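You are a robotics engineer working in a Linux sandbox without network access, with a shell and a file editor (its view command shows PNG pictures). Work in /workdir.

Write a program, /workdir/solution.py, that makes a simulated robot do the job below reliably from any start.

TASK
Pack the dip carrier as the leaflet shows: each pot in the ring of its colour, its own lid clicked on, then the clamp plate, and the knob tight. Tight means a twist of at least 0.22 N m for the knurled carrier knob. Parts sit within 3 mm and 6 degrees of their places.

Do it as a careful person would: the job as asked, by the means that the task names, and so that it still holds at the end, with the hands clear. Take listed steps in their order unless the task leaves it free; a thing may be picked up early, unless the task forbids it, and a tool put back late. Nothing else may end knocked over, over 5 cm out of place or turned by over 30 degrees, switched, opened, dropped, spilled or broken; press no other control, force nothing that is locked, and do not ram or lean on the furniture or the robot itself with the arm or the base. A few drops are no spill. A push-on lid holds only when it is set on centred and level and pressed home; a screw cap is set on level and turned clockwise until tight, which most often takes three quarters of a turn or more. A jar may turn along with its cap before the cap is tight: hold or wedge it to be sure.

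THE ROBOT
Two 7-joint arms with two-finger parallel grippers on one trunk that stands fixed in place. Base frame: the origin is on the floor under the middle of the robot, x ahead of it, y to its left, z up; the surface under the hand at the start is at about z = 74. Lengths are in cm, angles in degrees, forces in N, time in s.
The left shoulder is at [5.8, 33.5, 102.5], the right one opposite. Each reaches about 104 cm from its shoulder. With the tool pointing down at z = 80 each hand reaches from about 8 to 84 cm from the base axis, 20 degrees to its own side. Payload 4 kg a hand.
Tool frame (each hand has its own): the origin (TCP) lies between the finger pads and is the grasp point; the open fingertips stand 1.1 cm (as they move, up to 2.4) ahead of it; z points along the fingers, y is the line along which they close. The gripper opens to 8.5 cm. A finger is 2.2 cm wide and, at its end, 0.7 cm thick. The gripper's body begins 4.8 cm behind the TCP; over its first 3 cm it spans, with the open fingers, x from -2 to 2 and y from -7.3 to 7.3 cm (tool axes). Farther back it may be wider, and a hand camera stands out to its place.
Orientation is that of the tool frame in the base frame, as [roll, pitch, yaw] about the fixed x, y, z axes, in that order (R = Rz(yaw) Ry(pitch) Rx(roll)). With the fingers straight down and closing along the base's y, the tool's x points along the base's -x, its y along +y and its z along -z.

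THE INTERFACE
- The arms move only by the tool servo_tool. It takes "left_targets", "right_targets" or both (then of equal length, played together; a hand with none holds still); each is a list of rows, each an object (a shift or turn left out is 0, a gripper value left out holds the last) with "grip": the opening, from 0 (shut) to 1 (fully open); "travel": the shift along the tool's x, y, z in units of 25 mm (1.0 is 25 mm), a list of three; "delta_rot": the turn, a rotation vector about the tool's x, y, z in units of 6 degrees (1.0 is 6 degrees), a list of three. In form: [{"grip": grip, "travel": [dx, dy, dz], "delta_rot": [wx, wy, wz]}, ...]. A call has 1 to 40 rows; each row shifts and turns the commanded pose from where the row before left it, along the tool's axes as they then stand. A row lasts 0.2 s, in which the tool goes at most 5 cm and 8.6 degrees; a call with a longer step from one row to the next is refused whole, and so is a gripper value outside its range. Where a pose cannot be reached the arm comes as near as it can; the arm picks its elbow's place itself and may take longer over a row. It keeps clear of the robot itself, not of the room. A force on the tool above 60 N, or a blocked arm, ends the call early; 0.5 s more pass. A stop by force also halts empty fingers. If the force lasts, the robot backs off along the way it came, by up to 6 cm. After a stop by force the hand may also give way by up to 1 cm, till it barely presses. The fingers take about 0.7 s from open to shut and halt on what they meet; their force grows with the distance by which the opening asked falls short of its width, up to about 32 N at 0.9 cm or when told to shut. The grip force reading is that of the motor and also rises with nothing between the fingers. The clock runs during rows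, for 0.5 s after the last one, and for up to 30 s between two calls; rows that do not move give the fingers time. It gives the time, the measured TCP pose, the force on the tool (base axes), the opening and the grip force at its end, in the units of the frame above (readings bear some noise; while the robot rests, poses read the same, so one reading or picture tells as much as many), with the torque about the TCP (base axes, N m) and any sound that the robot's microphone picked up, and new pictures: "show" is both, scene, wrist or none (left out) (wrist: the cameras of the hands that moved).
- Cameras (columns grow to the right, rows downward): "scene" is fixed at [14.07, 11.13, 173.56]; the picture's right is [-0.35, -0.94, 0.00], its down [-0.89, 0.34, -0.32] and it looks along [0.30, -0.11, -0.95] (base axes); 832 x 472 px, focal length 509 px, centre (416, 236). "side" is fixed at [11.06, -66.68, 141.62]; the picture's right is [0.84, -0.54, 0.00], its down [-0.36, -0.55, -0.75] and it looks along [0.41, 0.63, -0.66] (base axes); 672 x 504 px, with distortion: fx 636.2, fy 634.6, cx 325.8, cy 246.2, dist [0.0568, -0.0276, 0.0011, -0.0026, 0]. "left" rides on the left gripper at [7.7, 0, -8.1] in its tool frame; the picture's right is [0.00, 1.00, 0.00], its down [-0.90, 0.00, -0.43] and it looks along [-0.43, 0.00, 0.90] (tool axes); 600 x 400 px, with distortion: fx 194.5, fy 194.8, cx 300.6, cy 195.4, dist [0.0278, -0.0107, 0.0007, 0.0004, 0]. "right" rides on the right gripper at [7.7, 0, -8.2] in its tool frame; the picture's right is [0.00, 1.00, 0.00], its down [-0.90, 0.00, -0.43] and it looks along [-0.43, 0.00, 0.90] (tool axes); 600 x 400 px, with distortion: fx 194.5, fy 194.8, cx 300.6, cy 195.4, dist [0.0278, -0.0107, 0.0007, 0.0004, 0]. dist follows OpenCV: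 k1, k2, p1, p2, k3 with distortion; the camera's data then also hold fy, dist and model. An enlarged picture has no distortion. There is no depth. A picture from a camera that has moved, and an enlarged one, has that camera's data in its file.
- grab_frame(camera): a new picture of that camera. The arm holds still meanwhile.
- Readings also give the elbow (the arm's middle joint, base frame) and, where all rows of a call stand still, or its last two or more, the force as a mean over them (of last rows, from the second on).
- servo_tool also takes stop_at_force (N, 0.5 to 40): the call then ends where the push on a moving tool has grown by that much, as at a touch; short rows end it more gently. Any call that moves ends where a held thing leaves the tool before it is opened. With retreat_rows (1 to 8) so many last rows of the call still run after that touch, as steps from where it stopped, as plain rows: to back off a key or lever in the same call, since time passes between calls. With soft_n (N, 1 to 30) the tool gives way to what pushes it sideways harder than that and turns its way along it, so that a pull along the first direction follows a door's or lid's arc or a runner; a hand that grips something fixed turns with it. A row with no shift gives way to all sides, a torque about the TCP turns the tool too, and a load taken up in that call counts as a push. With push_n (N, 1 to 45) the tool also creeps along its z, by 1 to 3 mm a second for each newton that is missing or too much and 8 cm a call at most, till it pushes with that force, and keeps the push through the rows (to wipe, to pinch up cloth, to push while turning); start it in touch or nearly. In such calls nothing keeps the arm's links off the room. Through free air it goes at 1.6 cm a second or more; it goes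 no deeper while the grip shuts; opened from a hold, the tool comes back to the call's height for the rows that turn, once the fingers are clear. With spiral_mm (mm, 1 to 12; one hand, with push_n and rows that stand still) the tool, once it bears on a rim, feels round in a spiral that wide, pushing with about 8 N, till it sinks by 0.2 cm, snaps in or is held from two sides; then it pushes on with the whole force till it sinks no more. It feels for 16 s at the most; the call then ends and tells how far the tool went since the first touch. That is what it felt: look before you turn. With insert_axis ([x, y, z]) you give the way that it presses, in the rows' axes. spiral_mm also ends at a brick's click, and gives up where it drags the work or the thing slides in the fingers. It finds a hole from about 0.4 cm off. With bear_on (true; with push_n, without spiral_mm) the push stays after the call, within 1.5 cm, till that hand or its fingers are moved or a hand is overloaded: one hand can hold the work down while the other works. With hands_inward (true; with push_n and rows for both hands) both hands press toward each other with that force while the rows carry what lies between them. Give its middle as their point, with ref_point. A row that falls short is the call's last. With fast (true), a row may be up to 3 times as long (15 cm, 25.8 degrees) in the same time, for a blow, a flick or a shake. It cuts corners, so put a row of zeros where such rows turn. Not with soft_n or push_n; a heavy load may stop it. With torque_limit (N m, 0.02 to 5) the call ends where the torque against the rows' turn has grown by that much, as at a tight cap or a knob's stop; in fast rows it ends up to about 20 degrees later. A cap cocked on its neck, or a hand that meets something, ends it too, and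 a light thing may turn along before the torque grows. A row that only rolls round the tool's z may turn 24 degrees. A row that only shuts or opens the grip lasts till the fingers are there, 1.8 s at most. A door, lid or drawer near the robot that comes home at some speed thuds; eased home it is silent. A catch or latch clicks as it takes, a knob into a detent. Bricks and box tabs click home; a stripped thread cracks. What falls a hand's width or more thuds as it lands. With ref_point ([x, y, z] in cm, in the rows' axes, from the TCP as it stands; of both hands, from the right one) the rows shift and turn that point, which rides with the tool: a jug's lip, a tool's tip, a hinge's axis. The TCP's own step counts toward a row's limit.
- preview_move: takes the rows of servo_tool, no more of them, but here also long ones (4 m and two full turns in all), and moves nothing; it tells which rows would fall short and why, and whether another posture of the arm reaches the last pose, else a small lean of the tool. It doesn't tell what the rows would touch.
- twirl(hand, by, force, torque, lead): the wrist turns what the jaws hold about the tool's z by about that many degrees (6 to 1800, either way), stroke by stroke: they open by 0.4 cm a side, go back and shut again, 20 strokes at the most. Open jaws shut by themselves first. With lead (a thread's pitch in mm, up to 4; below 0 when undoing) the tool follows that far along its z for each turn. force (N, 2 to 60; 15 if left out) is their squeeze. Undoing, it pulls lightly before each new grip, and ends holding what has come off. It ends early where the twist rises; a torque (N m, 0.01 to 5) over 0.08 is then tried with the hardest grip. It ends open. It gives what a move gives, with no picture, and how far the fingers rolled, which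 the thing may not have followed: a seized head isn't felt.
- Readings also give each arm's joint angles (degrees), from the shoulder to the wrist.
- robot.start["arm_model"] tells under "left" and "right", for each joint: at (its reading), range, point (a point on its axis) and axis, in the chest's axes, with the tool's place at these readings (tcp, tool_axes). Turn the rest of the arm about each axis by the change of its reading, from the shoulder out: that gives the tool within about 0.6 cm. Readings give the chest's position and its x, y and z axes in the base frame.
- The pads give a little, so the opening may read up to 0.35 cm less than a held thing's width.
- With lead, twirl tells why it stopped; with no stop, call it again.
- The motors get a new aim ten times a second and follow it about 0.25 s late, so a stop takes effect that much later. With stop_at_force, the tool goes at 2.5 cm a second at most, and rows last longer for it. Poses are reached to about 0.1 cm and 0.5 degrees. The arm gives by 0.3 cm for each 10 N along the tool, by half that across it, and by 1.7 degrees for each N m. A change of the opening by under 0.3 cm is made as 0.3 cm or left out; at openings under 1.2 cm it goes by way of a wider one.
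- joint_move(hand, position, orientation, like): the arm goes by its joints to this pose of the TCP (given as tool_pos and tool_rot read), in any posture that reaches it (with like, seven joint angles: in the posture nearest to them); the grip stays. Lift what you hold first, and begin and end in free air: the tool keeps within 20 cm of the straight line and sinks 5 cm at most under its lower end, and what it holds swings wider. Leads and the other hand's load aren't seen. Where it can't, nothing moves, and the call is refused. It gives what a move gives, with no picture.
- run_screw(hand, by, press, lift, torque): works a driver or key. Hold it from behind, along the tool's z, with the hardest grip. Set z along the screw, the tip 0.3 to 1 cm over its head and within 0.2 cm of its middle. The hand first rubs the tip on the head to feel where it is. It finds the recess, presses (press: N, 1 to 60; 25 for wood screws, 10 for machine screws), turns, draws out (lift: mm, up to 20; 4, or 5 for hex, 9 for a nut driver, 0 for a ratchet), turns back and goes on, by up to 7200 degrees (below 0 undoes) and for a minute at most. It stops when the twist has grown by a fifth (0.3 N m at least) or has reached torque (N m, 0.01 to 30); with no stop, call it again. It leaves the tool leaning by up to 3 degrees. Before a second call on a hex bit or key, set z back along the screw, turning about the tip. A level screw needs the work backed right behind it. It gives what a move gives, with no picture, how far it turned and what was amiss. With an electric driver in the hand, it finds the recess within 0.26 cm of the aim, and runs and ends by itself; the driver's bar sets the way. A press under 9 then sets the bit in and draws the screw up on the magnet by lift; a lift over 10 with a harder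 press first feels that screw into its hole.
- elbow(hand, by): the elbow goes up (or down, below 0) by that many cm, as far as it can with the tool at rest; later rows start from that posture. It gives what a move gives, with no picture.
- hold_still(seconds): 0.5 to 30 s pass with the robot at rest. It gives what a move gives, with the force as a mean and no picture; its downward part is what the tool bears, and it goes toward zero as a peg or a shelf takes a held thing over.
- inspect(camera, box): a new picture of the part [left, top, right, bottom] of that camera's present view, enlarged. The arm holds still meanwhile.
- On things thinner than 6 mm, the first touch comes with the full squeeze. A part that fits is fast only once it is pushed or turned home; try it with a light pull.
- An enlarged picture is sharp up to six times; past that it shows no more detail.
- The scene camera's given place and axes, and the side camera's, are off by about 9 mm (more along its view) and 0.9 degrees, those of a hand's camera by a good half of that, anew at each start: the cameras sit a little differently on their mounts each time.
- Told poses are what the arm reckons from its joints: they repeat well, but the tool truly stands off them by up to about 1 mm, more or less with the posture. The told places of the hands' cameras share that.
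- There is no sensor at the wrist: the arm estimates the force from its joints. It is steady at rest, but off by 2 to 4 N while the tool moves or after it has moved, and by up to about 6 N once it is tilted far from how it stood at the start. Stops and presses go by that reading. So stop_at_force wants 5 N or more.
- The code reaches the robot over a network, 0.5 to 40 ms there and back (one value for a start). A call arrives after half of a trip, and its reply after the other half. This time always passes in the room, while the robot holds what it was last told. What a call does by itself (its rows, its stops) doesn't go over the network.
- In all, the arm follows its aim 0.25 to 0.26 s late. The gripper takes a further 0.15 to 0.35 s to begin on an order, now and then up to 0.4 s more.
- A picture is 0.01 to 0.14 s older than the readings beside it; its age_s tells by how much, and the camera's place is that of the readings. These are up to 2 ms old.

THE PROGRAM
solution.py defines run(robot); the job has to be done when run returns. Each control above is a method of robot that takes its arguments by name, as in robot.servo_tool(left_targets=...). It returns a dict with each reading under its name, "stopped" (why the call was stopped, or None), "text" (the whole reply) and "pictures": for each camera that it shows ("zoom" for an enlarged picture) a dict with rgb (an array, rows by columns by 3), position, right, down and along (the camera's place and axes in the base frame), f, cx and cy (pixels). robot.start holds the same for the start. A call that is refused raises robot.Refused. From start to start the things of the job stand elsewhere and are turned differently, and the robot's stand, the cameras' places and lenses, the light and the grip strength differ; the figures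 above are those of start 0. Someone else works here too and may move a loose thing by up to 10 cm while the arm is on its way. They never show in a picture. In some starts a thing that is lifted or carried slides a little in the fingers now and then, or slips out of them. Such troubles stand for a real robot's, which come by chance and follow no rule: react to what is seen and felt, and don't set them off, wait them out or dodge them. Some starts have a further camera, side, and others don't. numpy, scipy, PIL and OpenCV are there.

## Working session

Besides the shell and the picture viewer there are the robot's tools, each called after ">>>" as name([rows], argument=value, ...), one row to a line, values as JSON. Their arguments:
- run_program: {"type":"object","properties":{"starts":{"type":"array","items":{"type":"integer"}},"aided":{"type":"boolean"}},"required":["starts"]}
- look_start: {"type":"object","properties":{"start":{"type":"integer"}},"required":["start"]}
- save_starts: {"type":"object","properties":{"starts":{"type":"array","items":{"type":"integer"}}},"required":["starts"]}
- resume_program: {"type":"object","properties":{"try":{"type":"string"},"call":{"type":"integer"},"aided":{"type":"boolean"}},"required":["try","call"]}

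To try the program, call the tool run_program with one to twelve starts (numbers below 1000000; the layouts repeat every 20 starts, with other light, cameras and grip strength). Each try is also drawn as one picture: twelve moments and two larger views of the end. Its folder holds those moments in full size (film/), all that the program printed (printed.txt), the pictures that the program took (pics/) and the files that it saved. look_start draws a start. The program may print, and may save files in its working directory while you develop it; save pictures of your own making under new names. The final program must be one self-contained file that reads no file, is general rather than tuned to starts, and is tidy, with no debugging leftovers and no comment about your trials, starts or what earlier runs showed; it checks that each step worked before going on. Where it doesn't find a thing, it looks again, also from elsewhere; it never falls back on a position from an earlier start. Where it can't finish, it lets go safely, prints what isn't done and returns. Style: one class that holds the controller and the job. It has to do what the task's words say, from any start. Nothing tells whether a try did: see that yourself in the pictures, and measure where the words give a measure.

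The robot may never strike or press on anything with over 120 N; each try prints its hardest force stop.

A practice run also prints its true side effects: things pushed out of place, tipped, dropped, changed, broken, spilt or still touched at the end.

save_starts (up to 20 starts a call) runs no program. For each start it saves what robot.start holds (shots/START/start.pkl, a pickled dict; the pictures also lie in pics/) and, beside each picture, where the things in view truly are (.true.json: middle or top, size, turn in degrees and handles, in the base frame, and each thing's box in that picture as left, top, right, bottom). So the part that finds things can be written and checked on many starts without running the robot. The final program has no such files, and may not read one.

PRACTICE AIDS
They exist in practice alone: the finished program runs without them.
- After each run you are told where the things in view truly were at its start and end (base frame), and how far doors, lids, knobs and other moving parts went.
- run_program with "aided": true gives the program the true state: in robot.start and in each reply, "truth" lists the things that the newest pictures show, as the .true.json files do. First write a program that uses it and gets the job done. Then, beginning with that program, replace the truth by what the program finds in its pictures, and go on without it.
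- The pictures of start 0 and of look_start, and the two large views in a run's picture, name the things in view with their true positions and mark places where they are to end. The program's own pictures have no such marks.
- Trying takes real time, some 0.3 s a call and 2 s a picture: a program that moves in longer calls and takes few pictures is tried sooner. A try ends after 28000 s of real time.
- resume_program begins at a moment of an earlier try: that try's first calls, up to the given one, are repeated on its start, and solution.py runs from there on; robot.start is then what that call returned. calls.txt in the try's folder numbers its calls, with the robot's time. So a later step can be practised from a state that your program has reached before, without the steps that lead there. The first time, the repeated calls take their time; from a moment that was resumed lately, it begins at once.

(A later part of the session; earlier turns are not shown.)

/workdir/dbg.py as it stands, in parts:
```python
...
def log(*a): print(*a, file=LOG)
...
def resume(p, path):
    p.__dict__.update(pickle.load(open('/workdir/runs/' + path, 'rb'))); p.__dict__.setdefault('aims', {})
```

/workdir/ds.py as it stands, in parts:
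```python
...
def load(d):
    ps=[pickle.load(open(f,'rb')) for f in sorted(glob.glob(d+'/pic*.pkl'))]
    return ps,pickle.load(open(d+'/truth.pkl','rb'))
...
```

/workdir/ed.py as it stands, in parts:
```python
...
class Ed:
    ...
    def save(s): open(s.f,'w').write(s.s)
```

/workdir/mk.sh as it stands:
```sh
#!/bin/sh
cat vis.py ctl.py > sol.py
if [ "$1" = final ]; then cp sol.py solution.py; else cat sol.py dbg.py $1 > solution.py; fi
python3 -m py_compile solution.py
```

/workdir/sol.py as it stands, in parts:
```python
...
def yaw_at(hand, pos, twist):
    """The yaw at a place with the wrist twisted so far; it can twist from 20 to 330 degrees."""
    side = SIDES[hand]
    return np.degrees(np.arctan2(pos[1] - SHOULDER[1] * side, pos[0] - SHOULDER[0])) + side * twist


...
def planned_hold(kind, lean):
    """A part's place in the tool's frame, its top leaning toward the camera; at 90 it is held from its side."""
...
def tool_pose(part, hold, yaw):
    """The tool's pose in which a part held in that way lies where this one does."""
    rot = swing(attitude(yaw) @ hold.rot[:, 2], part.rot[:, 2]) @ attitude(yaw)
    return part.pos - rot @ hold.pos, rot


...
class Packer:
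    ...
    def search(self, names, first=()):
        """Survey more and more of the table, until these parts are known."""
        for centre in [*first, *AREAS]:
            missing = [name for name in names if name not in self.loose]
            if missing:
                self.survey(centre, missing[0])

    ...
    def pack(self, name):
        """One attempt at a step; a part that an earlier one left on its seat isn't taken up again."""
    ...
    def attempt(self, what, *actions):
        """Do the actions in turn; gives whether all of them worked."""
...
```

>>> run_program(starts=[640010])

```text
start 640010: the program ran to its end; ended at 763 s after 424 calls; force stops 0; side effects: none; picture: runs/068_start640010/film.png
truly, at the start (base frame, cm): slate dip carrier middle [52.8, 1.0, 78.5], turned -90.0 degrees; red dip pot middle [39.0, -17.5, 76.8], turned -8.0 degrees; yellow dip pot middle [48.1, 17.0, 76.8], turned 87.0 degrees; green dip pot middle [41.8, 19.0, 76.8], turned 90.0 degrees; blue dip pot middle [35.4, -25.4, 76.0], turned -3.0 degrees; white dip pot middle [41.3, 30.6, 76.8], turned -108.0 degrees; clamp plate middle [61.6, -18.5, 75.6], turned 90.0 degrees; red dip lid middle [61.3, 16.3, 75.3], turned 178.0 degrees; yellow dip lid middle [50.0, -17.0, 75.3], turned 90.0 degrees; green dip lid middle [59.8, 28.0, 75.3], turned 90.0 degrees; blue dip lid middle [50.8, 28.0, 75.3], turned 90.0 degrees; white dip lid middle [51.5, -33.2, 75.3], turned 111.0 degrees; knurled carrier knob middle [43.3, -32.5, 76.0], turned 40.0 degrees; dip pot board middle [52.8, 26.0, 74.4], turned -90.0 degrees; dip lid board middle [52.8, -24.0, 74.4], turned -90.0 degrees
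truly, at the end (base frame, cm): slate dip carrier middle [52.8, 1.0, 78.5], turned -90.0 degrees; red dip pot middle [46.1, 1.0, 77.6], turned 7.0 degrees; yellow dip pot middle [50.7, -5.4, 77.6], turned 102.0 degrees; green dip pot middle [58.3, -3.0, 77.6], turned 59.0 degrees; blue dip pot middle [58.4, 5.0, 77.6], turned -24.0 degrees; white dip pot middle [50.8, 7.5, 77.6], turned -74.0 degrees; clamp plate middle [52.9, 1.0, 80.7], turned 111.0 degrees; red dip lid middle [46.1, 1.0, 79.3], turned 160.0 degrees; yellow dip lid middle [50.7, -5.4, 79.3], turned 102.0 degrees; green dip lid middle [58.3, -3.0, 79.3], turned 162.0 degrees; blue dip lid middle [58.4, 4.9, 79.4], turned 78.0 degrees; white dip lid middle [50.8, 7.5, 79.3], turned 111.0 degrees; knurled carrier knob middle [52.8, 1.0, 82.8], turned -25.0 degrees; dip pot board middle [52.8, 26.0, 74.4], turned -90.0 degrees; dip lid board middle [52.8, -24.0, 74.4], turned -90.0 degrees
the carrier is packed
twists L15 L1 LS3 L16 L-6 LS3 L5 L4 LS4 L1 L3 L22 LS28 S41 S33 S53 S46 pops 3 3 calls 424 pics 72 sim 762.5 real 731
```

```bash
cd /workdir; grep -n -E '^(>|!!|  PLAN)' runs/068_start640010/log.txt | cut -c1-200 | head -80; cat runs/068_start640010/printed.txt
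```

```text
3:> find_carrier (after call 2)
26:> find_carrier (after call 20)
48:> survey (44, -27) ('pot', 'white') (after call 37)
66:> survey (44, 27) ('pot', 'white') (after call 47)
83:> pack ('pot', 'yellow') (after call 57)
84:> on_seat ('pot', 'yellow') (after call 57)
85:  PLAN yellow pot [48.16 17.13 78.77] t0.6 s0.69 left lean 0 twist 42 d 46.3 clear 1.6 cpu 0.0
100:> carry (after call 67)
103:> sight (after call 69)
110:> on_seat ('pot', 'yellow') (after call 73)
114:> pack ('pot', 'green') (after call 75)
115:> on_seat ('pot', 'green') (after call 75)
116:  PLAN green pot [41.84 19.13 78.78] t0.5 s0.65 left lean 0 twist 78 d 39.5 clear 6.1 cpu 0.0
131:> carry (after call 85)
134:> sight (after call 87)
141:> on_seat ('pot', 'green') (after call 91)
145:> pack ('pot', 'red') (after call 93)
146:> on_seat ('pot', 'red') (after call 93)
147:  PLAN red pot [ 39.14 -17.31  78.71] t4.1 s0.53 right lean 0 twist 78 d 36.1 clear 1.7 cpu 0.0
163:> carry (after call 104)
166:> sight (after call 106)
173:> on_seat ('pot', 'red') (after call 110)
177:> pack ('pot', 'blue') (after call 112)
178:> on_seat ('pot', 'blue') (after call 112)
179:  PLAN blue pot [ 35.56 -25.06  77.87] t3.2 s0.54 right lean 0 twist 78 d 33.0 clear 7.1 cpu 0.0
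195:> carry (after call 123)
198:> sight (after call 125)
205:> on_seat ('pot', 'blue') (after call 129)
209:> pack ('pot', 'white') (after call 131)
210:> on_seat ('pot', 'white') (after call 131)
211:  PLAN white pot [41.34 30.75 78.83] t0.7 s0.65 left lean 0 twist 78 d 36.5 clear 3.1 cpu 0.0
228:> carry (after call 143)
231:> sight (after call 145)
239:> on_seat ('pot', 'white') (after call 150)
243:> pack ('lid', 'red') (after call 152)
244:  PLAN red lid [61.34 16.48 75.9 ] t1.4 s0.85 left lean 0 twist 78 d 59.1 clear 3.2 cpu 0.1
256:> survey ('lid', 'red') (after call 160)
271:  PLAN red lid [55.34 22.02 75.82] t2.2 s0.89 left lean 0 twist 96 d 50.3 clear 1.6 cpu 0.1
286:> carry (after call 180)
289:> sight (after call 182)
296:> click ('lid', 'red') (after call 186)
303:> on_seat ('lid', 'red') (after call 192)
307:> pack ('lid', 'yellow') (after call 194)
308:  PLAN yellow lid [ 50.11 -16.85  75.9 ] t1.3 s0.78 right lean 0 twist 78 d 47.8 clear 2.0 cpu 0.1
324:> carry (after call 205)
327:> sight (after call 207)
334:> click ('lid', 'yellow') (after call 211)
341:> on_seat ('lid', 'yellow') (after call 217)
345:> pack ('lid', 'blue') (after call 219)
346:  PLAN blue lid [50.81 28.18 75.79] t0.3 s0.81 left lean 0 twist 72 d 45.5 clear 1.4 cpu 0.1
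362:> carry (after call 230)
365:> sight (after call 232)
372:> click ('lid', 'blue') (after call 236)
379:> on_seat ('lid', 'blue') (after call 242)
383:> pack ('lid', 'green') (after call 244)
384:  PLAN green lid [59.83 28.17 75.83] t1.0 s0.83 left lean 0 twist 78 d 55.0 clear 9.0 cpu 0.2
399:> carry (after call 254)
402:> sight (after call 256)
409:> click ('lid', 'green') (after call 260)
417:> on_seat ('lid', 'green') (after call 267)
421:> pack ('lid', 'white') (after call 269)
422:  PLAN white lid [ 51.55 -33.06  75.89] t1.5 s0.76 right lean 0 twist 72 d 45.6 clear 1.5 cpu 0.1
438:> carry (after call 280)
441:> sight (after call 282)
448:> click ('lid', 'white') (after call 286)
456:> on_seat ('lid', 'white') (after call 293)
460:> pack ('plate', None) (after call 295)
461:> on_seat ('plate', None) (after call 295)
462:  PLAN  plate [ 61.77 -18.4   76.53] t0.7 s0.70 right lean 0 twist 78 d 58.7 clear 4.3 cpu 0.0
477:> carry (after call 305)
480:> sight (after call 307)
487:> on_seat ('plate', None) (after call 311)
491:> pack ('knob', None) (after call 313)
492:> on_seat ('knob', None) (after call 313)
493:  PLAN  knob [ 43.32 -32.36  77.23] t1.1 s0.74 right lean 0 twist 78 d 37.6 clear 9.0 cpu 0.0
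508:> carry (after call 323)
511:> sight (after call 325)
524:> clamp (after call 335)
525:> tighten (after call 335)
629:> on_seat ('knob', None) (after call 421)
the carrier is packed
twists L15 L1 LS3 L16 L-6 LS3 L5 L4 LS4 L1 L3 L22 LS28 S41 S33 S53 S46 pops 3 3 calls 424 pics 72 sim 762.5 real 731
```

```bash
cd /workdir; ls runs/067_start640010/film runs/067_start640010/pics | head -40; ls runs/067_start640010/pics | wc -l
```

```text
runs/067_start640010/film:
00_0s.png
01_27s.png
02_54s.png
03_82s.png
04_110s.png
05_140s.png
06_204s.png
07_259s.png
08_325s.png
09_405s.png
10_501s.png
11_590s.png

runs/067_start640010/pics:
000_left.json
000_left.png
000_right.json
000_right.png
000_scene.json
000_scene.png
000_side.json
000_side.png
006_zoom.json
006_zoom.png
009_zoom.json
009_zoom.png
011_zoom.json
011_zoom.png
013_zoom.json
013_zoom.png
016_zoom.json
016_zoom.png
028_zoom.json
028_zoom.png
031_zoom.json
031_zoom.png
033_zoom.json
033_zoom.png
035_zoom.json
200
```

```bash
cd /workdir; ls runs/068_start640010/*.pkl | grep state; sed -n 114,135p runs/068_start640010/log.txt | cut -c1-230
cat > k31.py <<'E'
def MAIN(p):
    resume(p, '068_start640010/state75.pkl'); p.aims = {}
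    g = ('pot', 'green'); p.hand = 'left'; p.setbacks[g] = 1
    part = p.loose[g]
    p.taken_at.append(tool_pose(part, planned_hold('pot', 0), yaw_at('left', part.pos, 78)))
    part.pos = np.array([44., 14, 84])
    worked = False
    for _ in range(4):
        recovery = [] if worked else [p.put_back, p.find_carrier]
        worked = p.attempt('green', *recovery, lambda: p.pack(g))
        p.setbacks[g] += not worked
        if worked: break
E
./mk.sh k31.py
```

```text
runs/068_start640010/state112.pkl
runs/068_start640010/state131.pkl
runs/068_start640010/state152.pkl
runs/068_start640010/state194.pkl
runs/068_start640010/state219.pkl
runs/068_start640010/state244.pkl
runs/068_start640010/state269.pkl
runs/068_start640010/state295.pkl
runs/068_start640010/state313.pkl
runs/068_start640010/state57.pkl
runs/068_start640010/state75.pkl
runs/068_start640010/state93.pkl
> pack ('pot', 'green') (after call 75)
> on_seat ('pot', 'green') (after call 75)
  PLAN green pot [41.84 19.13 78.78] t0.5 s0.65 left lean 0 twist 78 d 39.5 clear 6.1 cpu 0.0
    #76 servo l n9   t 126.3 [42.41, 19.88, 89.66] [179.6, -0.1, -123.7] F [0.2, 0.7, -0.3] Mz -0.14 w 5.88 J [2, 24, -23, 110, 12, 50, 92] [0.02 0.02 0.04]  
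    #77 servo l n1  g0.69 t 127.0 [42.43, 19.86, 89.65] [179.6, -0.1, -123.8] F [0.3, 0.7, -0.3] Mz -0.15 w 5.88 J [2, 24, -23, 110, 12, 50, 92] [0.04 0.   0.03]  
    look 23 (396, 600, 3) grain 0.012
      fit green pot [41.84 19.13 78.73] t0.7 s0.72 d [-0.01  0.   -0.05] pics [23]
      fit green pot [41.83 19.12 78.73] t0.0 s0.71 d [-0.01 -0.01 -0.  ] pics [23]
    #79 servo l n4   t 128.4 [41.82, 19.09, 85.15] [179.7, -0.5, -123.7] F [-0.8, 0.1, -0.1] Mz -0.11 w 5.88 J [5, 28, -22, 114, 15, 41, 88] [-0.01 -0.03  0.09]  
    #80 servo l n8 {'stop_at_force': 10}  t 130.5 [41.85, 19.08, 82.02] [179.7, -0.5, -123.8] F [-0.4, -0.5, -0.2] Mz -0.05 w 5.88 J [6, 32, -20, 115, 17, 36, 86] [ 0.02 -0.04  0.06]  
    #81 servo l n1   t 131.2 [41.85, 19.08, 82.03] [179.8, -0.5, -123.8] F [-0.6, -0.6, -0.1] Mz -0.05 w 5.88 J [6, 32, -20, 115, 17, 36, 86] [ 0.02 -0.04  0.07]  
    look 24 (396, 600, 3) grain 0.014
      fit green pot [41.82 19.13 78.73] t0.5 s0.77 d [-0.01  0.01  0.  ] pics [23, 24]
      fit green pot [41.82 19.13 78.72] t0.0 s0.76 d [-0.   -0.   -0.01] pics [23, 24]
    #83 servo l n3   t 132.4 [41.8, 19.09, 81.41] [179.7, -0.5, -123.8] F [-1.5, 0.3, 0.3] Mz -0.04 w 5.88 J [7, 32, -20, 116, 17, 35, 86] [-0.02 -0.04  0.05]  
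    #84 servo l n11 {'stop_at_force': 7}  t 135.1 [41.85, 19.05, 78.6] [179.7, -0.5, -123.8] F [-2.0, -0.3, 1.5] Mz -0.03 w 5.88 J [8, 36, -17, 117, 20, 30, 84] [ 0.03 -0.08  0.04]  
    #85 servo l n1  g0.00 t 136.7 [41.85, 19.07, 78.64] [180.0, -0.2, -123.7] F [-0.2, -0.2, 0.0] Mz -0.08 w 4.68 J [9, 36, -17, 117, 20, 30, 84] [ 0.03 -0.06  0.08]  
> carry (after call 85)
    #86 servo l n9   t 139.0 [41.9, 19.08, 85.25] [180.0, -0.2, -123.7] F [-1.3, 1.6, -2.5] Mz -0.13 w 4.68 J [5, 28, -22, 114, 15, 41, 88] [0.05 0.01 0.09]  
    #87 servo l n20   t 143.5 [58.37, -2.94, 85.18] [-179.7, -0.5, -154.8] F [-0.2, 0.4, -1.2] Mz -0.05 w 4.68 J [23, 57, -27, 56, 23, 72, 108] [ 0.03 -0.04  0.02]  
> sight (after call 87)
    look 25 (396, 600, 3) grain 0.022
```

>>> resume_program(try="067_start640010", call=90)

```text
start 640010: the program ran to its end; ended at 248 s after 64 calls; force stops 0; side effects: none; picture: runs/069_start640010/film.png
truly, at the start (base frame, cm): slate dip carrier middle [52.8, 1.0, 78.5], turned -90.0 degrees; red dip pot middle [39.0, -17.5, 76.8], turned -8.0 degrees; yellow dip pot middle [48.1, 17.0, 76.8], turned 87.0 degrees; green dip pot middle [41.8, 19.0, 76.8], turned 90.0 degrees; blue dip pot middle [35.4, -25.4, 76.0], turned -3.0 degrees; white dip pot middle [41.3, 30.6, 76.8], turned -108.0 degrees; clamp plate middle [61.6, -18.5, 75.6], turned 90.0 degrees; red dip lid middle [61.3, 16.3, 75.3], turned 178.0 degrees; yellow dip lid middle [50.0, -17.0, 75.3], turned 90.0 degrees; green dip lid middle [59.8, 28.0, 75.3], turned 90.0 degrees; blue dip lid middle [50.8, 28.0, 75.3], turned 90.0 degrees; white dip lid middle [51.5, -33.2, 75.3], turned 111.0 degrees; knurled carrier knob middle [43.3, -32.5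, 76.0], turned 40.0 degrees; dip pot board middle [52.8, 26.0, 74.4], turned -90.0 degrees; dip lid board middle [52.8, -24.0, 74.4], turned -90.0 degrees
truly, at the end (base frame, cm): slate dip carrier middle [52.8, 1.0, 78.5], turned -90.0 degrees; red dip pot middle [39.0, -17.5, 76.8], turned -8.0 degrees; yellow dip pot middle [50.7, -5.4, 77.6], turned 103.0 degrees; green dip pot middle [43.4, 10.3, 76.4], turned 132.0 degrees; blue dip pot middle [35.4, -25.4, 76.0], turned -3.0 degrees; white dip pot middle [41.3, 30.6, 76.8], turned -109.0 degrees; clamp plate middle [61.6, -18.5, 75.6], turned 90.0 degrees; red dip lid middle [61.3, 16.3, 75.3], turned 178.0 degrees; yellow dip lid middle [50.0, -17.0, 75.3], turned 90.0 degrees; green dip lid middle [59.8, 28.0, 75.3], turned 90.0 degrees; blue dip lid middle [50.8, 28.0, 75.3], turned 90.0 degrees; white dip lid middle [51.5, -33.2, 75.3], turned 111.0 degrees; knurled carrier knob middle [43.3, -32.5, 76.0], turned 40.0 degrees; dip lid board middle [52.8, -24.0, 74.4], turned -90.0 degrees; dip pot board middle [52.8, 26.0, 74.4], turned -90.0 degrees; dip carrier leaflet middle [82.5, -10.3, 87.3], turned -97.0 degrees
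green: the fingers didn't get down to it
green: the arm can't reach its place
green: the arm can't reach its place
green: the arm can't reach its place
twists pops 0 0 calls 64 pics 15 sim 248.1 real 134
```

```bash
cd /workdir; grep -v -E '^      (fit|spot)|look ' runs/069_start640010/log.txt | cut -c1-235; python3 - <<'E'
import pickle,glob
s=pickle.load(open(glob.glob('/workdir/shots/*/start.pkl')[0],'rb'))
import json
for h in ('left','right'):
    print(h,[ (j.get('range')) for j in s['arm_model'][h]['joints']] if 'joints' in s['arm_model'][h] else s['arm_model'][h])
E
```

```text
> put_back (after call 0)
> find_carrier (after call 0)
    #1 servo l n1  g1.00 t 146.2 [46.58, 11.29, 87.54] [179.6, -0.2, -131.8] F [-0.6, -0.8, -0.7] Mz -0.08 w 8.52 J [12, 34, -25, 97, 17, 53, 89]   
    #2 servo l n9   t 148.5 [49.48, 0.0, 99.52] [179.9, 0.0, -179.0] F [-0.9, 0.9, 0.2] Mz -0.1 w 8.52 J [18, 40, -38, 67, 23, 81, 126] [-0.02 -0.04 -0.03]  
    #4 servo l n6   t 150.4 [54.36, 0.86, 88.51] [-180.0, 0.0, 170.5] F [-2.4, 0.4, 0.2] Mz -0.16 w 8.52 J [16, 50, -37, 69, 30, 70, 137] [ 0.05 -0.06 -0.04]  
    #6 servo l n8   t 152.6 [50.44, -0.61, 95.56] [-179.9, 0.1, -144.4] F [-0.8, -0.1, 0.2] Mz -0.11 w 8.52 J [22, 41, -29, 69, 19, 75, 94] [ 0.05 -0.04  0.01]  
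    #8 servo l n9   t 155.0 [53.16, 3.09, 89.1] [-179.9, -0.1, -99.5] F [-0.5, -0.4, -0.4] Mz -0.12 w 8.52 J [23, 43, -17, 75, 13, 64, 58] [-0.   -0.06  0.05]  
    #10 servo l n13   t 158.1 [51.51, 1.77, 88.53] [179.8, -0.1, -24.5] F [-1.2, 0.3, -0.4] Mz -0.19 w 8.52 J [35, 41, 1, 78, -1, 62, -9] [ 0.04 -0.02 -0.02]  
> pack ('pot', 'green') (after call 11)
> on_seat ('pot', 'green') (after call 11)
  PLAN green pot [44. 14. 84.] t0.5 s0.65 left lean 0 twist 78 d 44.7 clear 9.0 cpu 0.1
    #12 servo l n17   t 162.3 [44.71, 14.67, 94.84] [179.8, 0.5, -129.1] F [-0.7, 0.2, -0.9] Mz 0.02 w 8.52 J [8, 24, -25, 98, 12, 61, 92] [ 0.09 -0.01 -0.  ]  
    #13 servo l n1  g0.69 t 163.6 [44.72, 14.66, 94.85] [179.8, 0.5, -129.0] F [-0.6, 0.2, -0.8] Mz 0.04 w 5.92 J [8, 24, -25, 98, 12, 61, 92] [ 0.1  -0.02  0.01]  
> survey ('pot', 'green') (after call 14)
    #15 servo l n1  g1.00 t 164.8 [44.72, 14.66, 94.84] [179.8, 0.5, -129.0] F [-0.6, 0.2, -0.9] Mz 0.02 w 8.52 J [8, 24, -25, 98, 12, 61, 92] [ 0.1  -0.02 -0.  ]  
    #16 servo l n9   t 167.1 [54.51, 7.0, 96.87] [179.8, -0.3, -179.8] F [-1.1, 1.1, 0.2] Mz -0.1 w 8.52 J [10, 41, -36, 68, 23, 78, 136] [ 0.01 -0.01 -0.08]  
    #18 servo l n7   t 169.1 [38.53, 7.17, 96.87] [-179.9, 0.1, -176.4] F [-0.7, -0.6, 1.3] Mz -0.11 w 8.52 J [10, 24, -40, 98, 17, 64, 122] [ 0.04  0.01 -0.08]  
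    #20 servo l n6   t 170.8 [38.58, 21.33, 96.92] [-179.9, -0.2, -172.5] F [-1.2, -0.5, -0.3] Mz -0.12 w 8.52 J [-13, 14, -39, 109, 10, 60, 142] [ 0.1   0.   -0.03]  
    #22 servo l n6   t 172.6 [54.27, 22.18, 96.9] [179.8, -0.1, -149.9] F [-1.1, 0.8, 0.9] Mz -0.11 w 8.52 J [-5, 32, -29, 82, 16, 70, 124] [ 0.1  -0.06 -0.05]  
  PLAN green pot [41.95  9.11 76.37] t90.1 s0.60 left lean 62 twist 78 d 42.4 clear 7.0 cpu 0.0
    #24 servo l n10   t 205.1 [39.87, 7.26, 87.49] [-179.8, 28.1, -137.3] F [-0.2, 1.4, -1.6] Mz -0.02 w 8.52 J [47, 32, -14, 108, 44, 56, 48] [ 0.05  0.03 -0.05]  
    #25 servo l n1  g0.69 t 206.4 [39.87, 7.27, 87.48] [-179.8, 28.1, -137.3] F [-0.2, 1.4, -1.8] Mz -0.01 w 5.92 J [47, 32, -14, 108, 44, 56, 48] [ 0.05  0.04 -0.06]  
    #27 servo l n4   t 207.8 [40.78, 8.15, 82.92] [-179.6, 28.0, -137.8] F [-1.3, -0.2, -0.7] Mz -0.06 w 5.92 J [47, 37, -12, 110, 49, 50, 44] [ 0.03  0.01 -0.07]  
    #28 servo l n8 {'stop_at_force': 10}  t 209.9 [41.91, 9.09, 80.2] [-179.6, 28.0, -137.8] F [-1.8, 0.7, -0.1] Mz -0.06 w 5.92 J [46, 40, -10, 112, 52, 45, 41] [ 0.05 -0.   -0.06]  
    #29 servo l n1   t 210.6 [41.91, 9.08, 80.21] [-179.6, 28.0, -137.8] F [-1.8, 0.7, -0.3] Mz -0.06 w 5.92 J [46, 40, -10, 112, 52, 45, 41] [ 0.05 -0.01 -0.05]  
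    #31 servo l n3   t 211.9 [42.13, 9.23, 79.73] [-179.6, 28.0, -137.8] F [-2.2, -0.1, -0.7] Mz 0.03 w 5.92 J [46, 40, -9, 112, 53, 45, 40] [ 0.07 -0.04 -0.01]  
    #32 servo l n11 {'stop_at_force': 7}  t 214.7 [43.09, 9.87, 77.69] [-179.0, 27.9, -137.8] F [-1.0, 1.9, 0.9] Mz -0.1 w 5.92 J [46, 43, -7, 112, 56, 41, 38] [ 0.02 -0.26  0.42] stopped in row 11 (left hand): the force on the tool ch
  PLAN green pot [41.98  9.15 76.27] t90.2 s0.75 left lean 62 twist 78 d 42.1 clear 7.0 cpu 0.2
    #33 servo l n8   t 217.0 [41.31, 8.35, 87.9] [-179.1, 27.9, -137.8] F [-0.8, 1.3, -1.1] Mz -0.13 w 5.92 J [44, 31, -14, 108, 45, 55, 50] [ 0.01 -0.01 -0.05]  
    #34 servo l n3   t 218.1 [39.83, 7.29, 87.38] [-179.6, 28.2, -138.0] F [-1.3, 1.6, -0.4] Mz -0.06 w 5.92 J [47, 32, -15, 108, 44, 56, 48] [ 0.05 -0.04 -0.06]  
    #35 servo l n1  g0.69 t 218.8 [39.83, 7.29, 87.4] [-179.5, 28.2, -138.0] F [-1.4, 1.6, -0.3] Mz -0.05 w 5.92 J [47, 32, -15, 108, 44, 56, 48] [ 0.05 -0.04 -0.04]  
    #37 servo l n4   t 220.2 [40.77, 8.12, 82.95] [-179.6, 28.2, -138.0] F [-1.2, 1.1, -1.0] Mz 0.02 w 5.92 J [47, 37, -12, 110, 49, 50, 43] [-0.01 -0.05 -0.02]  
    #38 servo l n8 {'stop_at_force': 10}  t 222.3 [41.91, 9.1, 80.25] [-179.6, 28.2, -138.0] F [-0.8, 0.9, -0.9] Mz 0.01 w 5.92 J [46, 40, -10, 112, 53, 46, 41] [ 0.02 -0.02  0.01]  
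    #39 servo l n1   t 223.0 [41.91, 9.09, 80.27] [-179.6, 28.2, -138.0] F [-0.9, 0.9, -1.0] Mz 0.0 w 5.92 J [46, 40, -10, 112, 53, 46, 41] [ 0.02 -0.03  0.03]  
    #41 servo l n3   t 224.2 [42.11, 9.23, 79.72] [-179.6, 28.2, -138.0] F [-1.3, -0.3, 0.6] Mz 0.03 w 5.92 J [46, 41, -10, 112, 53, 45, 40] [ 0.03 -0.04 -0.01]  
    #42 servo l n11 {'stop_at_force': 7}  t 227.1 [43.07, 9.89, 77.68] [-178.8, 28.0, -137.9] F [-4.0, 0.8, 2.2] Mz -0.14 w 5.92 J [46, 43, -8, 113, 57, 41, 37] [-0.01 -0.24  0.41] stopped in row 11 (left hand): the force on the tool c
  PLAN green pot [42.    9.15 76.26] t90.2 s0.74 left lean 69 twist 300 d 65.1 clear 1.4 cpu 0.2
    #43 servo l n8   t 229.5 [41.25, 8.36, 87.94] [-178.9, 28.0, -137.9] F [-2.0, 1.8, -0.5] Mz -0.08 w 5.92 J [44, 31, -15, 109, 45, 55, 50] [-0.01 -0.03 -0.01]  
    #44 servo l n13   t 233.0 [46.38, 1.96, 87.93] [132.3, 15.4, -154.9] F [-0.1, -0.8, -0.8] Mz -0.06 w 5.92 J [56, 72, 24, 33, 7, 117, 110] [-0.37  0.31 -0.02]  
    #45 servo l n3   t 233.7 [46.51, 1.75, 87.09] [132.3, 15.3, -154.9] F [-1.2, -0.5, 0.2] Mz -0.18 w 5.92 J [56, 73, 26, 32, 5, 117, 110] [-0.24  0.1   3.1 ]  
    #46 servo l n3   t 234.4 [46.54, 1.76, 86.55] [132.1, 14.8, -154.9] F [0.2, -0.8, -0.1] Mz -0.07 w 5.92 J [56, 74, 26, 32, 4, 118, 110] [-0.21  0.11  2.56]  
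    #47 servo l n3   t 235.1 [46.69, 1.7, 86.05] [132.2, 14.9, -154.9] F [-0.6, 0.4, 0.4] Mz -0.22 w 5.92 J [56, 75, 26, 31, 4, 118, 110] [-0.06  0.05  2.06]  
    #48 servo l n3   t 235.8 [46.66, 1.7, 85.73] [132.2, 14.9, -154.9] F [-0.1, -1.5, -0.1] Mz -0.22 w 5.92 J [56, 75, 26, 31, 4, 117, 110] [-0.09  0.05  1.74]  
    #49 servo l n1  g0.69 t 236.5 [46.66, 1.69, 85.75] [132.2, 14.9, -154.9] F [0.1, -1.7, -0.5] Mz -0.22 w 5.92 J [56, 75, 26, 31, 4, 117, 110] [-0.09  0.04  1.76]  
    #51 servo l n4   t 237.9 [44.95, 4.72, 80.9] [128.8, 13.5, -154.6] F [-1.0, -1.6, 1.8] Mz -0.23 w 5.92 J [56, 76, 24, 42, 4, 110, 108] [-0.06 -0.03  0.01]  
    #52 servo l n8 {'stop_at_force': 10}  t 239.2 [44.95, 4.95, 80.81] [129.4, 13.4, -154.4] F [-1.0, -0.8, 3.4] Mz -0.26 w 5.92 J [57, 75, 26, 43, 3, 108, 109] [ 0.57 -2.17  1.82] stopped in row 4 (left hand): the force on the tool ch
!! pack: the fingers didn't get down to it
> put_back (after call 52)
> find_carrier (after call 52)
    #53 servo l n7   t 240.3 [45.68, 2.18, 82.94] [129.6, 13.4, -155.0] F [-0.8, -0.1, -1.6] Mz -0.26 w 5.92 J [55, 78, 23, 31, 5, 117, 109] [-0.28  1.03 -4.61]  
    #54 servo l n5   t 241.0 [45.81, 2.01, 83.55] [129.7, 13.9, -154.9] F [0.3, -1.3, -0.9] Mz -0.15 w 5.92 J [55, 78, 23, 30, 6, 118, 109] [-0.15  0.86 -4.  ]  
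    #55 servo l n5   t 241.7 [45.77, 1.9, 84.15] [130.2, 13.8, -154.8] F [-0.5, 0.3, -0.8] Mz -0.19 w 5.92 J [56, 77, 26, 31, 3, 118, 110] [-0.19  0.75 -3.4 ]  
    #56 servo l n4   t 242.4 [45.85, 1.71, 84.62] [130.9, 14.1, -155.2] F [-0.6, -2.0, 0.7] Mz -0.17 w 5.92 J [56, 76, 26, 32, 4, 117, 110] [-0.11  0.56 -2.93]  
!! find_carrier: the arm can't reach its place
> put_back (after call 56)
> find_carrier (after call 56)
    #57 servo l n5   t 243.1 [45.9, 1.57, 84.83] [130.9, 14.1, -155.2] F [0.0, -1.8, -0.8] Mz -0.14 w 5.92 J [56, 76, 26, 31, 4, 118, 110] [-0.74  3.33 -2.72]  
    #58 servo l n5   t 243.8 [45.96, 1.37, 85.04] [131.4, 14.0, -155.0] F [-2.2, -1.5, -0.2] Mz -0.32 w 5.92 J [56, 76, 26, 30, 4, 118, 110] [-0.68  3.13 -2.51]  
    #59 servo l n5   t 244.6 [45.89, 1.2, 85.25] [132.0, 14.3, -155.4] F [-0.1, -0.3, -0.4] Mz -0.06 w 5.92 J [56, 75, 26, 32, 4, 117, 110] [-0.75  2.96 -2.3 ]  
    #60 servo l n4   t 245.3 [46.0, 0.97, 85.45] [132.0, 14.3, -155.3] F [-0.4, -0.9, 0.1] Mz -0.06 w 5.92 J [56, 76, 26, 30, 4, 118, 110] [-0.64  2.73 -2.1 ]  
!! find_carrier: the arm can't reach its place
> put_back (after call 60)
> find_carrier (after call 60)
    #61 servo l n4   t 246.0 [46.07, 0.71, 85.7] [132.6, 14.7, -155.7] F [-0.9, 0.0, 0.2] Mz -0.18 w 5.92 J [57, 75, 26, 31, 4, 117, 110] [-0.45  2.15 -1.85]  
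    #62 servo l n4   t 246.7 [46.1, 0.51, 85.93] [133.1, 14.6, -155.6] F [-0.9, -0.2, -0.8] Mz -0.21 w 5.92 J [57, 75, 26, 30, 4, 117, 110] [-0.42  1.95 -1.62]  
    #63 servo l n4   t 247.4 [46.22, 0.28, 86.12] [133.7, 14.9, -155.4] F [-2.5, 0.4, -0.9] Mz -0.41 w 5.92 J [57, 74, 26, 30, 4, 117, 109] [-0.3   1.72 -1.43]  
    #64 servo l n4   t 248.1 [46.12, 0.17, 86.24] [133.8, 14.9, -155.4] F [-0.5, 0.1, -0.1] Mz -0.19 w 5.92 J [58, 75, 30, 30, 0, 117, 111] [-0.4   1.61 -1.31]  
!! find_carrier: the arm can't reach its place
left {'at': [140.49, -44.98, 83.56, 86.45, 45.09, 96.98, 127.47], 'range': [[-175.0, 175.0], [-126.0, 126.0], [-175.0, 175.0], [2.0, 145.0], [-175.0, 175.0], [-117.0, 117.0], [-175.0, 175.0]], 'point': [[6.0, 33.0, -12.84], [6.34, 32.59, 0.0], [18.22, 41.55, 14.88], [29.3, 50.78, 30.21], [41.49, 34.14, 33.22], [47.87, 25.78, 34.52], [47.88, 25.76, 17.78]], 'axis': [[0.0, 0.0, -1.0], [0.6362, -0.7716, 0.0], [0.5454, 0.4497, 0.7073], [0.6137, 0.3606, -0.7024], [0.6036, -0.7877, 0.123], [0.7937, 0.6083, 0.0006], [0.0014, -0.0008, -1.0]], 'slides': [False, False, False, False, False, False, False], 'tcp': [47.9, 25.75, 3.57], 'tool_axes': [[-1.0, 0.0, -0.0014], [0.0, 1.0, -0.0008], [0.0014, -0.0008, -1.0]]}
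right {'at': [-12.91, 15.99, -46.84, 85.18, 11.65, 83.77, 145.96], 'range': [[-175.0, 175.0], [-126.0, 126.0], [-175.0, 175.0], [2.0, 145.0], [-175.0, 175.0], [-117.0, 117.0], [-175.0, 175.0]], 'point': [[6.0, -33.0, -12.84], [5.88, -33.52, 0.0], [11.39, -35.44, 20.22], [16.7, -36.21, 40.58], [33.52, -24.08, 38.47], [42.24, -18.16, 37.34], [42.25, -18.13, 20.6]], 'axis': [[0.0, 0.0, 1.0], [0.2234, 0.9747, 0.0], [-0.2685, 0.0615, -0.9613], [-0.5308, 0.8234, 0.201], [-0.8236, -0.557, 0.107], [-0.5602, 0.8283, 0.0001], [-0.0012, -0.0009, 1.0]], 'slides': [False, False, False, False, False, False, False], 'tcp': [42.27, -18.12, 6.39], 'tool_axes': [[-1.0, -0.0006, -0.0012], [-0.0006, 1.0, 0.0009], [0.0012, 0.0009, -1.0]]}
```

```bash
cd /workdir; ls runs/069_start640010/pics | grep png; grep -n "def gap" -A22 vis.py; grep -n "def footprint" -A8 vis.py; sed -n 1,75p vis.py
python3 - <<'E'
import cv2,glob,numpy as np
f=sorted(glob.glob('/workdir/runs/069_start640010/pics/*zoom.png'))
ims=[cv2.resize(cv2.imread(x),(600,400)) for x in f[-6:]]
cv2.imwrite('/workdir/tmp.png',np.vstack([np.hstack(ims[:2]),np.hstack(ims[2:4]),np.hstack(ims[4:6])]))
E
```

```text
115_zoom.png
117_zoom.png
119_zoom.png
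121_zoom.png
124_zoom.png
127_zoom.png
131_zoom.png
133_zoom.png
135_zoom.png
137_zoom.png
141_zoom.png
145_zoom.png
152_zoom.png
156_zoom.png
167_zoom.png
100:def gap(points, bodies):
101-    """The least distance of the points from the bodies, below 0 within one."""
102-    gaps = [9.0]
103-    for top, axis, radius, length in (c for body in bodies for c in cylinders(body)):
104-        height = (points - top) @ axis
105-        out = np.linalg.norm(points - top - np.outer(height, axis), axis=1) - radius
106-        over = np.maximum(height, -length - height)
107-        gaps.append((np.hypot(out.clip(0), over.clip(0)) + np.maximum(out, over).clip(None, 0)).min())
108-    return min(gaps)
109-
110-
111-def tip_reach(width):
112-    """How far the fingertips stand ahead of the TCP; they swing on 5.7 cm links."""
113-    return np.sqrt(5.714 ** 2 - (width / 2 - 0.49) ** 2) - 3.27
114-
115-
116-def finger_cylinders(pos, rot, width):
117-    """Pads, brackets and links of both fingers, coarsely."""
118-    layout = [(-0.7, 0.4, 0, 0.42), (0, 0.4, 0, 0.42), (0.7, 0.4, 0, 0.42),
119-              (0, 1.0, 0.9, 0.95), (0, 1.9, 3.7, 1.9)]
120-    return [(pos + rot @ [x, side * (width / 2 + out), tip_reach(width) - back], rot[:, 2], radius, 8.0)
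121-            for side in (-1, 1) for x, out, back, radius in layout]
122-
88:def footprint(body):
89-    return BASE_RADIUS if body.kind == "carrier" else max(radius for radius, _, _ in SOLIDS[body.kind])
90-
91-
92-def z_range(body):
93-    """Height of the body's lowest and highest point."""
94-    heights = [top[2] - axis[2] * depth + side * radius * np.hypot(axis[0], axis[1])
95-               for top, axis, radius, length in cylinders(body)
96-               for depth in (0, length) for side in (-1, 1)]
"""Pack the dip carrier: pots into their rings, lids clicked on, clamp plate, knob tight.

Lengths are in cm, angles in degrees, forces in N. Every part is round, so it is found by
fitting its outline to the edges in the hand cameras' pictures.
"""
from types import SimpleNamespace as Record

import cv2
import numpy as np
from scipy.ndimage import gaussian_filter1d, maximum_filter, maximum_filter1d
from scipy.optimize import least_squares, linear_sum_assignment
from scipy.spatial.transform import Rotation

UP = np.array([0.0, 0.0, 1.0])
COLOURS = ("white", "blue", "green", "yellow", "red")
STEPS = [(kind, colour) for kind in ("pot", "lid") for colour in COLOURS] + [("plate", None), ("knob", None)]
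TABLE_Z, BOARD = 74.0, 0.8
BASE_RADIUS, BASE_HEIGHT = 10.3, 1.6
RING_CIRCLE, RING_OUTER, RING_INNER, RING_HEIGHT = 6.8, 3.07, 2.44, 1.25
POST_RADIUS, POST_HEIGHT = 0.4, 7.3
RINGS = RING_CIRCLE * np.array([[np.cos(a), np.sin(a), 0] for a in np.radians(72 * np.arange(5))])

# A part's place is the middle of its top face (the plate's: of its hub; the carrier's: of its
# base). Its solids are cylinders, as (radius, top, bottom) along its axis from there.
SOLIDS = {
    "pot": [(2.35, 0, -4.0)],
    "lid": [(2.75, 0, -1.1)],
    "plate": [(1.3, 0, -1.4), (5.8, -1.4, -1.7)],
    "knob": [(1.7, 0, -1.9), (1.0, -1.9, -2.5)],
    "carrier": [(POST_RADIUS, POST_HEIGHT, 0)],
}
# Height of a packed part's top over the carrier's base.
SEATS = {"pot": 4.0, "lid": 4.3, "plate": 6.0, "knob": 8.5}


# ---------------------------------------------------------------- geometry

def unit(v):
    return v / np.maximum(np.linalg.norm(v, axis=-1, keepdims=True), 1e-9)


def turn(vector):
    return Rotation.from_rotvec(vector, degrees=True).as_matrix()


def swing(a, b):
    """The shortest rotation that takes direction a to direction b."""
    return turn(unit(np.cross(a, b)) * angle(a, b))


def angle(a, b):
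    return float(np.degrees(np.arctan2(np.linalg.norm(np.cross(a, b)), np.dot(a, b))))


def flat_distance(a, b):
    return float(np.hypot(a[0] - b[0], a[1] - b[1]))


def make_body(kind, pos, rot=None, colour=None):
    return Record(kind=kind, colour=colour, pos=np.array(pos, float),
                  rot=np.eye(3) if rot is None else rot, score=0.0, misses={colour: 0.0})


def moved(body, pos=None, rot=None):
    return make_body(body.kind, body.pos if pos is None else pos,
                     body.rot if rot is None else rot, body.colour)


def tilt_of(body):
    return angle(body.rot[:, 2], UP)


def cylinders(body):
    """The body's solids as (middle of the top, axis, radius, length)."""
    axis = body.rot[:, 2]
```

View /workdir/tmp.png

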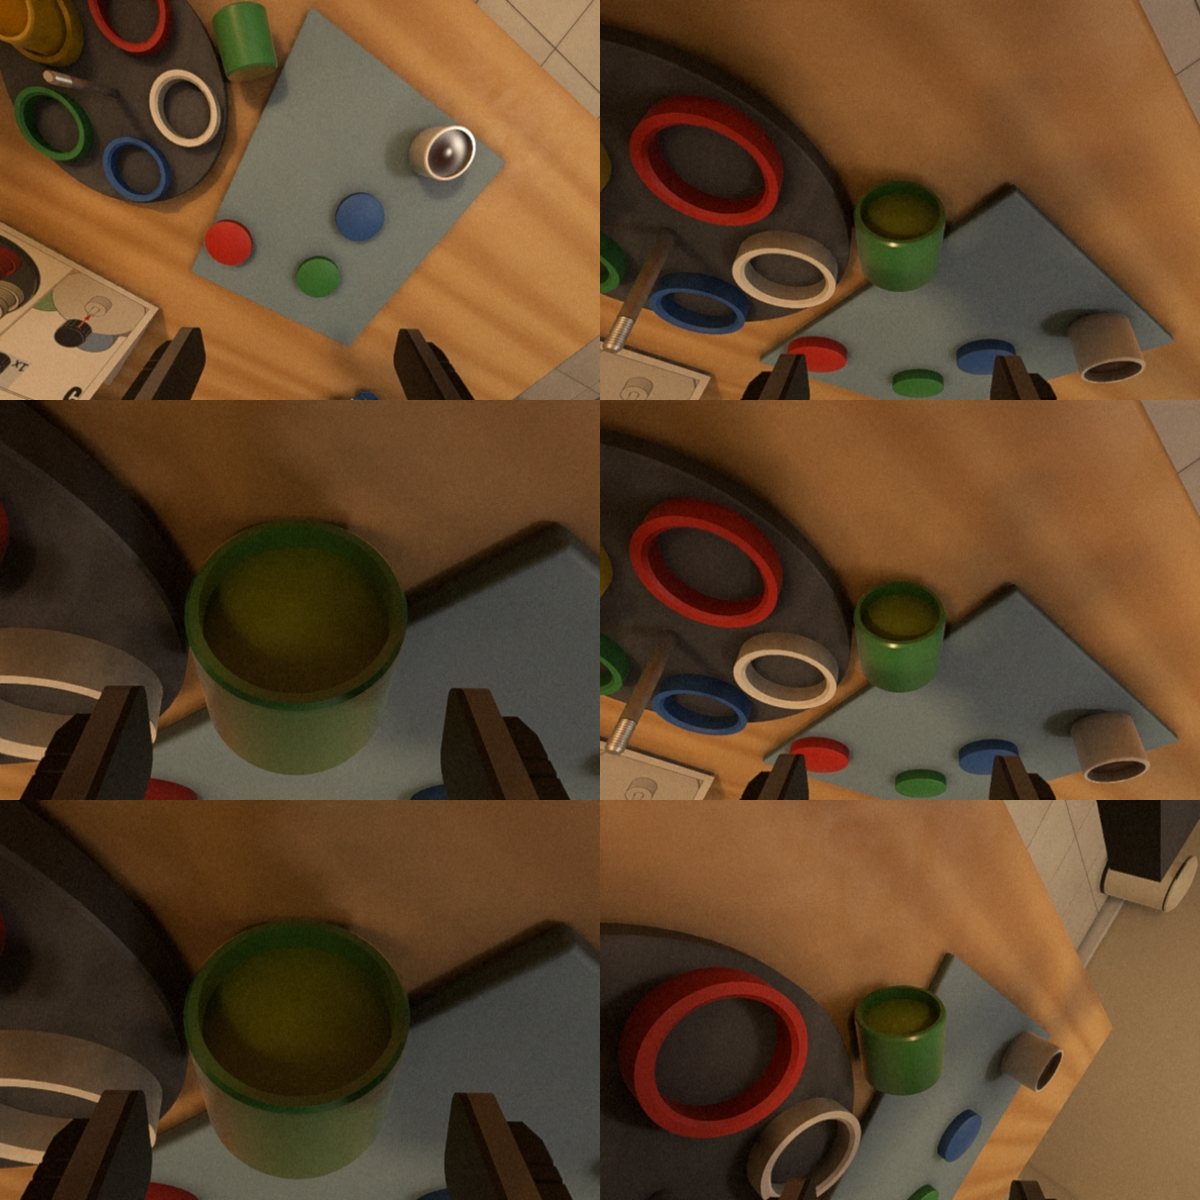

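```bash
cd /workdir; cat > j6.py <<'E'
import re,glob,ast,numpy as np
from scipy.spatial.transform import Rotation as R
rows=[]
for f in glob.glob('runs/*/log.txt'):
    for l in open(f):
        m=re.search(r'#\d+ servo (\w) .* t [\d.]+ (\[.*?\]) (\[.*?\]) F .* J (\[.*?\])',l)
        if m: rows.append((1 if m[1]=='l' else -1,*eval(m[2]),*eval(m[3]),*eval(m[4])))
a=np.array(rows,float); np.save('j6.npy',a); print(a.shape)
side,pos,rot,J=a[:,0],a[:,1:4],R.from_euler('xyz',a[:,4:7],degrees=True).as_matrix(),a[:,7:]
z=rot[:,:,2]; W=pos-31*z; S=np.c_[np.full(len(a),5.8),33.5*side,np.full(len(a),102.5)]
d=np.linalg.norm(W-S,axis=1); u=(W-S)/d[:,None]
up=np.array([0,0,1.])-u*u[:,2:3]; up/=np.linalg.norm(up,axis=1)[:,None]
c=np.clip((d**2+31.4**2-42.1**2)/(2*d*31.4),-1,1)
f=u*c[:,None]-up*np.sqrt(1-c**2)[:,None]
est=np.degrees(np.arccos((f*z).sum(1)))
lean=np.degrees(np.arccos(-z[:,2]))
e=np.abs(J[:,5])-est
for lo,hi in [(0,3),(3,20),(20,40),(40,90)]:
    k=(lean>=lo)&(lean<hi); print(lo,hi,k.sum(),np.percentile(e[k],[1,10,50,90,99]).round(0), 'J6',np.percentile(np.abs(J[k,5]),[50,90,99,100]))
k=np.abs(J[:,5])>100
print(k.sum()); 
for i in np.where(k)[0][::max(k.sum()//25,1)]: print(int(side[i]),pos[i],lean[i].round(),d[i].round(),J[i,5],est[i].round())
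print('max est upright',np.percentile(est[lean<3],[50,99,100]), 'low', np.percentile(est[(lean<3)&(pos[:,2]<88)],[50,99,100]))
E
python3 j6.py
```

```text
(26397, 14)
0 3 24557 [-1. -1.  1.  8. 18.] J6 [ 56.  69.  82. 104.]
3 20 976 [-2. -1.  1. 12. 28.] J6 [47.   66.5  82.75 96.  ]
20 40 538 [-15.  -6.   3.  18.  27.] J6 [56.   71.   86.26 99.  ]
40 90 288 [-34. -18. -10.  -4.   3.] J6 [ 82.  103.6 118.  118. ]
46
-1 [56.47 10.12 99.46] 0.0 72.0 102.0 102.0
-1 [56.57 10.02 99.59] 0.0 73.0 102.0 102.0
-1 [56.44 10.07 99.73] 0.0 72.0 101.0 101.0
-1 [56.44  9.99 99.69] 0.0 72.0 101.0 101.0
-1 [56.59 10.1  99.62] 0.0 73.0 101.0 102.0
1 [52.99 25.53 87.56] 80.0 67.0 107.0 118.0
1 [52.99 25.52 87.56] 80.0 67.0 107.0 118.0
-1 [ 52.23 -18.94  87.85] 80.0 65.0 101.0 113.0
-1 [ 52.23 -18.94  87.85] 80.0 65.0 101.0 113.0
-1 [ 52.23 -18.94  87.84] 80.0 65.0 101.0 113.0
-1 [ 55.48 -23.66  96.8 ] 45.0 64.0 106.0 102.0
-1 [ 55.48 -23.66  96.8 ] 45.0 64.0 106.0 102.0
-1 [ 55.48 -23.66  96.8 ] 45.0 64.0 106.0 102.0
-1 [56.59 10.01 99.44] 0.0 73.0 104.0 102.0
-1 [56.51  9.95 99.6 ] 0.0 72.0 101.0 100.0
-1 [56.51 10.06 99.41] 0.0 73.0 101.0 102.0
1 [ 34.73 -13.64  87.48] 62.0 70.0 103.0 112.0
1 [ 34.73 -13.64  87.48] 62.0 70.0 103.0 112.0
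1 [46.38  1.96 87.93] 50.0 71.0 117.0 121.0
1 [46.51  1.75 87.09] 50.0 71.0 117.0 121.0
1 [46.54  1.76 86.55] 50.0 71.0 118.0 121.0
1 [46.69  1.7  86.05] 50.0 72.0 118.0 121.0
1 [46.66  1.7  85.73] 50.0 72.0 117.0 121.0
1 [46.66  1.69 85.75] 50.0 72.0 117.0 121.0
1 [44.95  4.72 80.9 ] 52.0 70.0 110.0 113.0
1 [44.95  4.95 80.81] 52.0 69.0 108.0 112.0
1 [45.68  2.18 82.94] 52.0 72.0 117.0 121.0
1 [45.81  2.01 83.55] 52.0 72.0 118.0 122.0
1 [45.77  1.9  84.15] 51.0 72.0 118.0 122.0
1 [45.85  1.71 84.62] 51.0 71.0 117.0 121.0
1 [45.9   1.57 84.83] 51.0 72.0 118.0 121.0
1 [45.96  1.37 85.04] 50.0 72.0 118.0 122.0
1 [45.89  1.2  85.25] 50.0 71.0 117.0 120.0
1 [46.    0.97 85.45] 50.0 72.0 118.0 122.0
1 [46.07  0.71 85.7 ] 49.0 72.0 117.0 121.0
1 [46.1   0.51 85.93] 49.0 72.0 117.0 121.0
1 [46.22  0.28 86.12] 48.0 72.0 117.0 121.0
1 [46.12  0.17 86.24] 48.0 72.0 117.0 121.0
-1 [ 52.98 -21.63  87.63] 80.0 67.0 106.0 119.0
-1 [ 52.98 -21.62  87.63] 80.0 67.0 106.0 119.0
-1 [56.57 10.02 99.31] 0.0 73.0 101.0 102.0
-1 [56.54 10.13 99.29] 0.0 73.0 101.0 102.0
1 [52.54 28.55 87.49] 80.0 66.0 105.0 117.0
1 [52.54 28.55 87.48] 80.0 66.0 105.0 117.0
-1 [36.19 10.32 87.52] 62.0 68.0 101.0 109.0
-1 [36.19 10.32 87.52] 62.0 68.0 101.0 109.0
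max est upright [ 53.22100859  78.50055969 102.56372619] low [ 51.39757792  71.09161711 100.38227804]/workdir/j6.py:16: RuntimeWarning: invalid value encountered in arccos
  lean=np.degrees(np.arccos(-z[:,2]))
```

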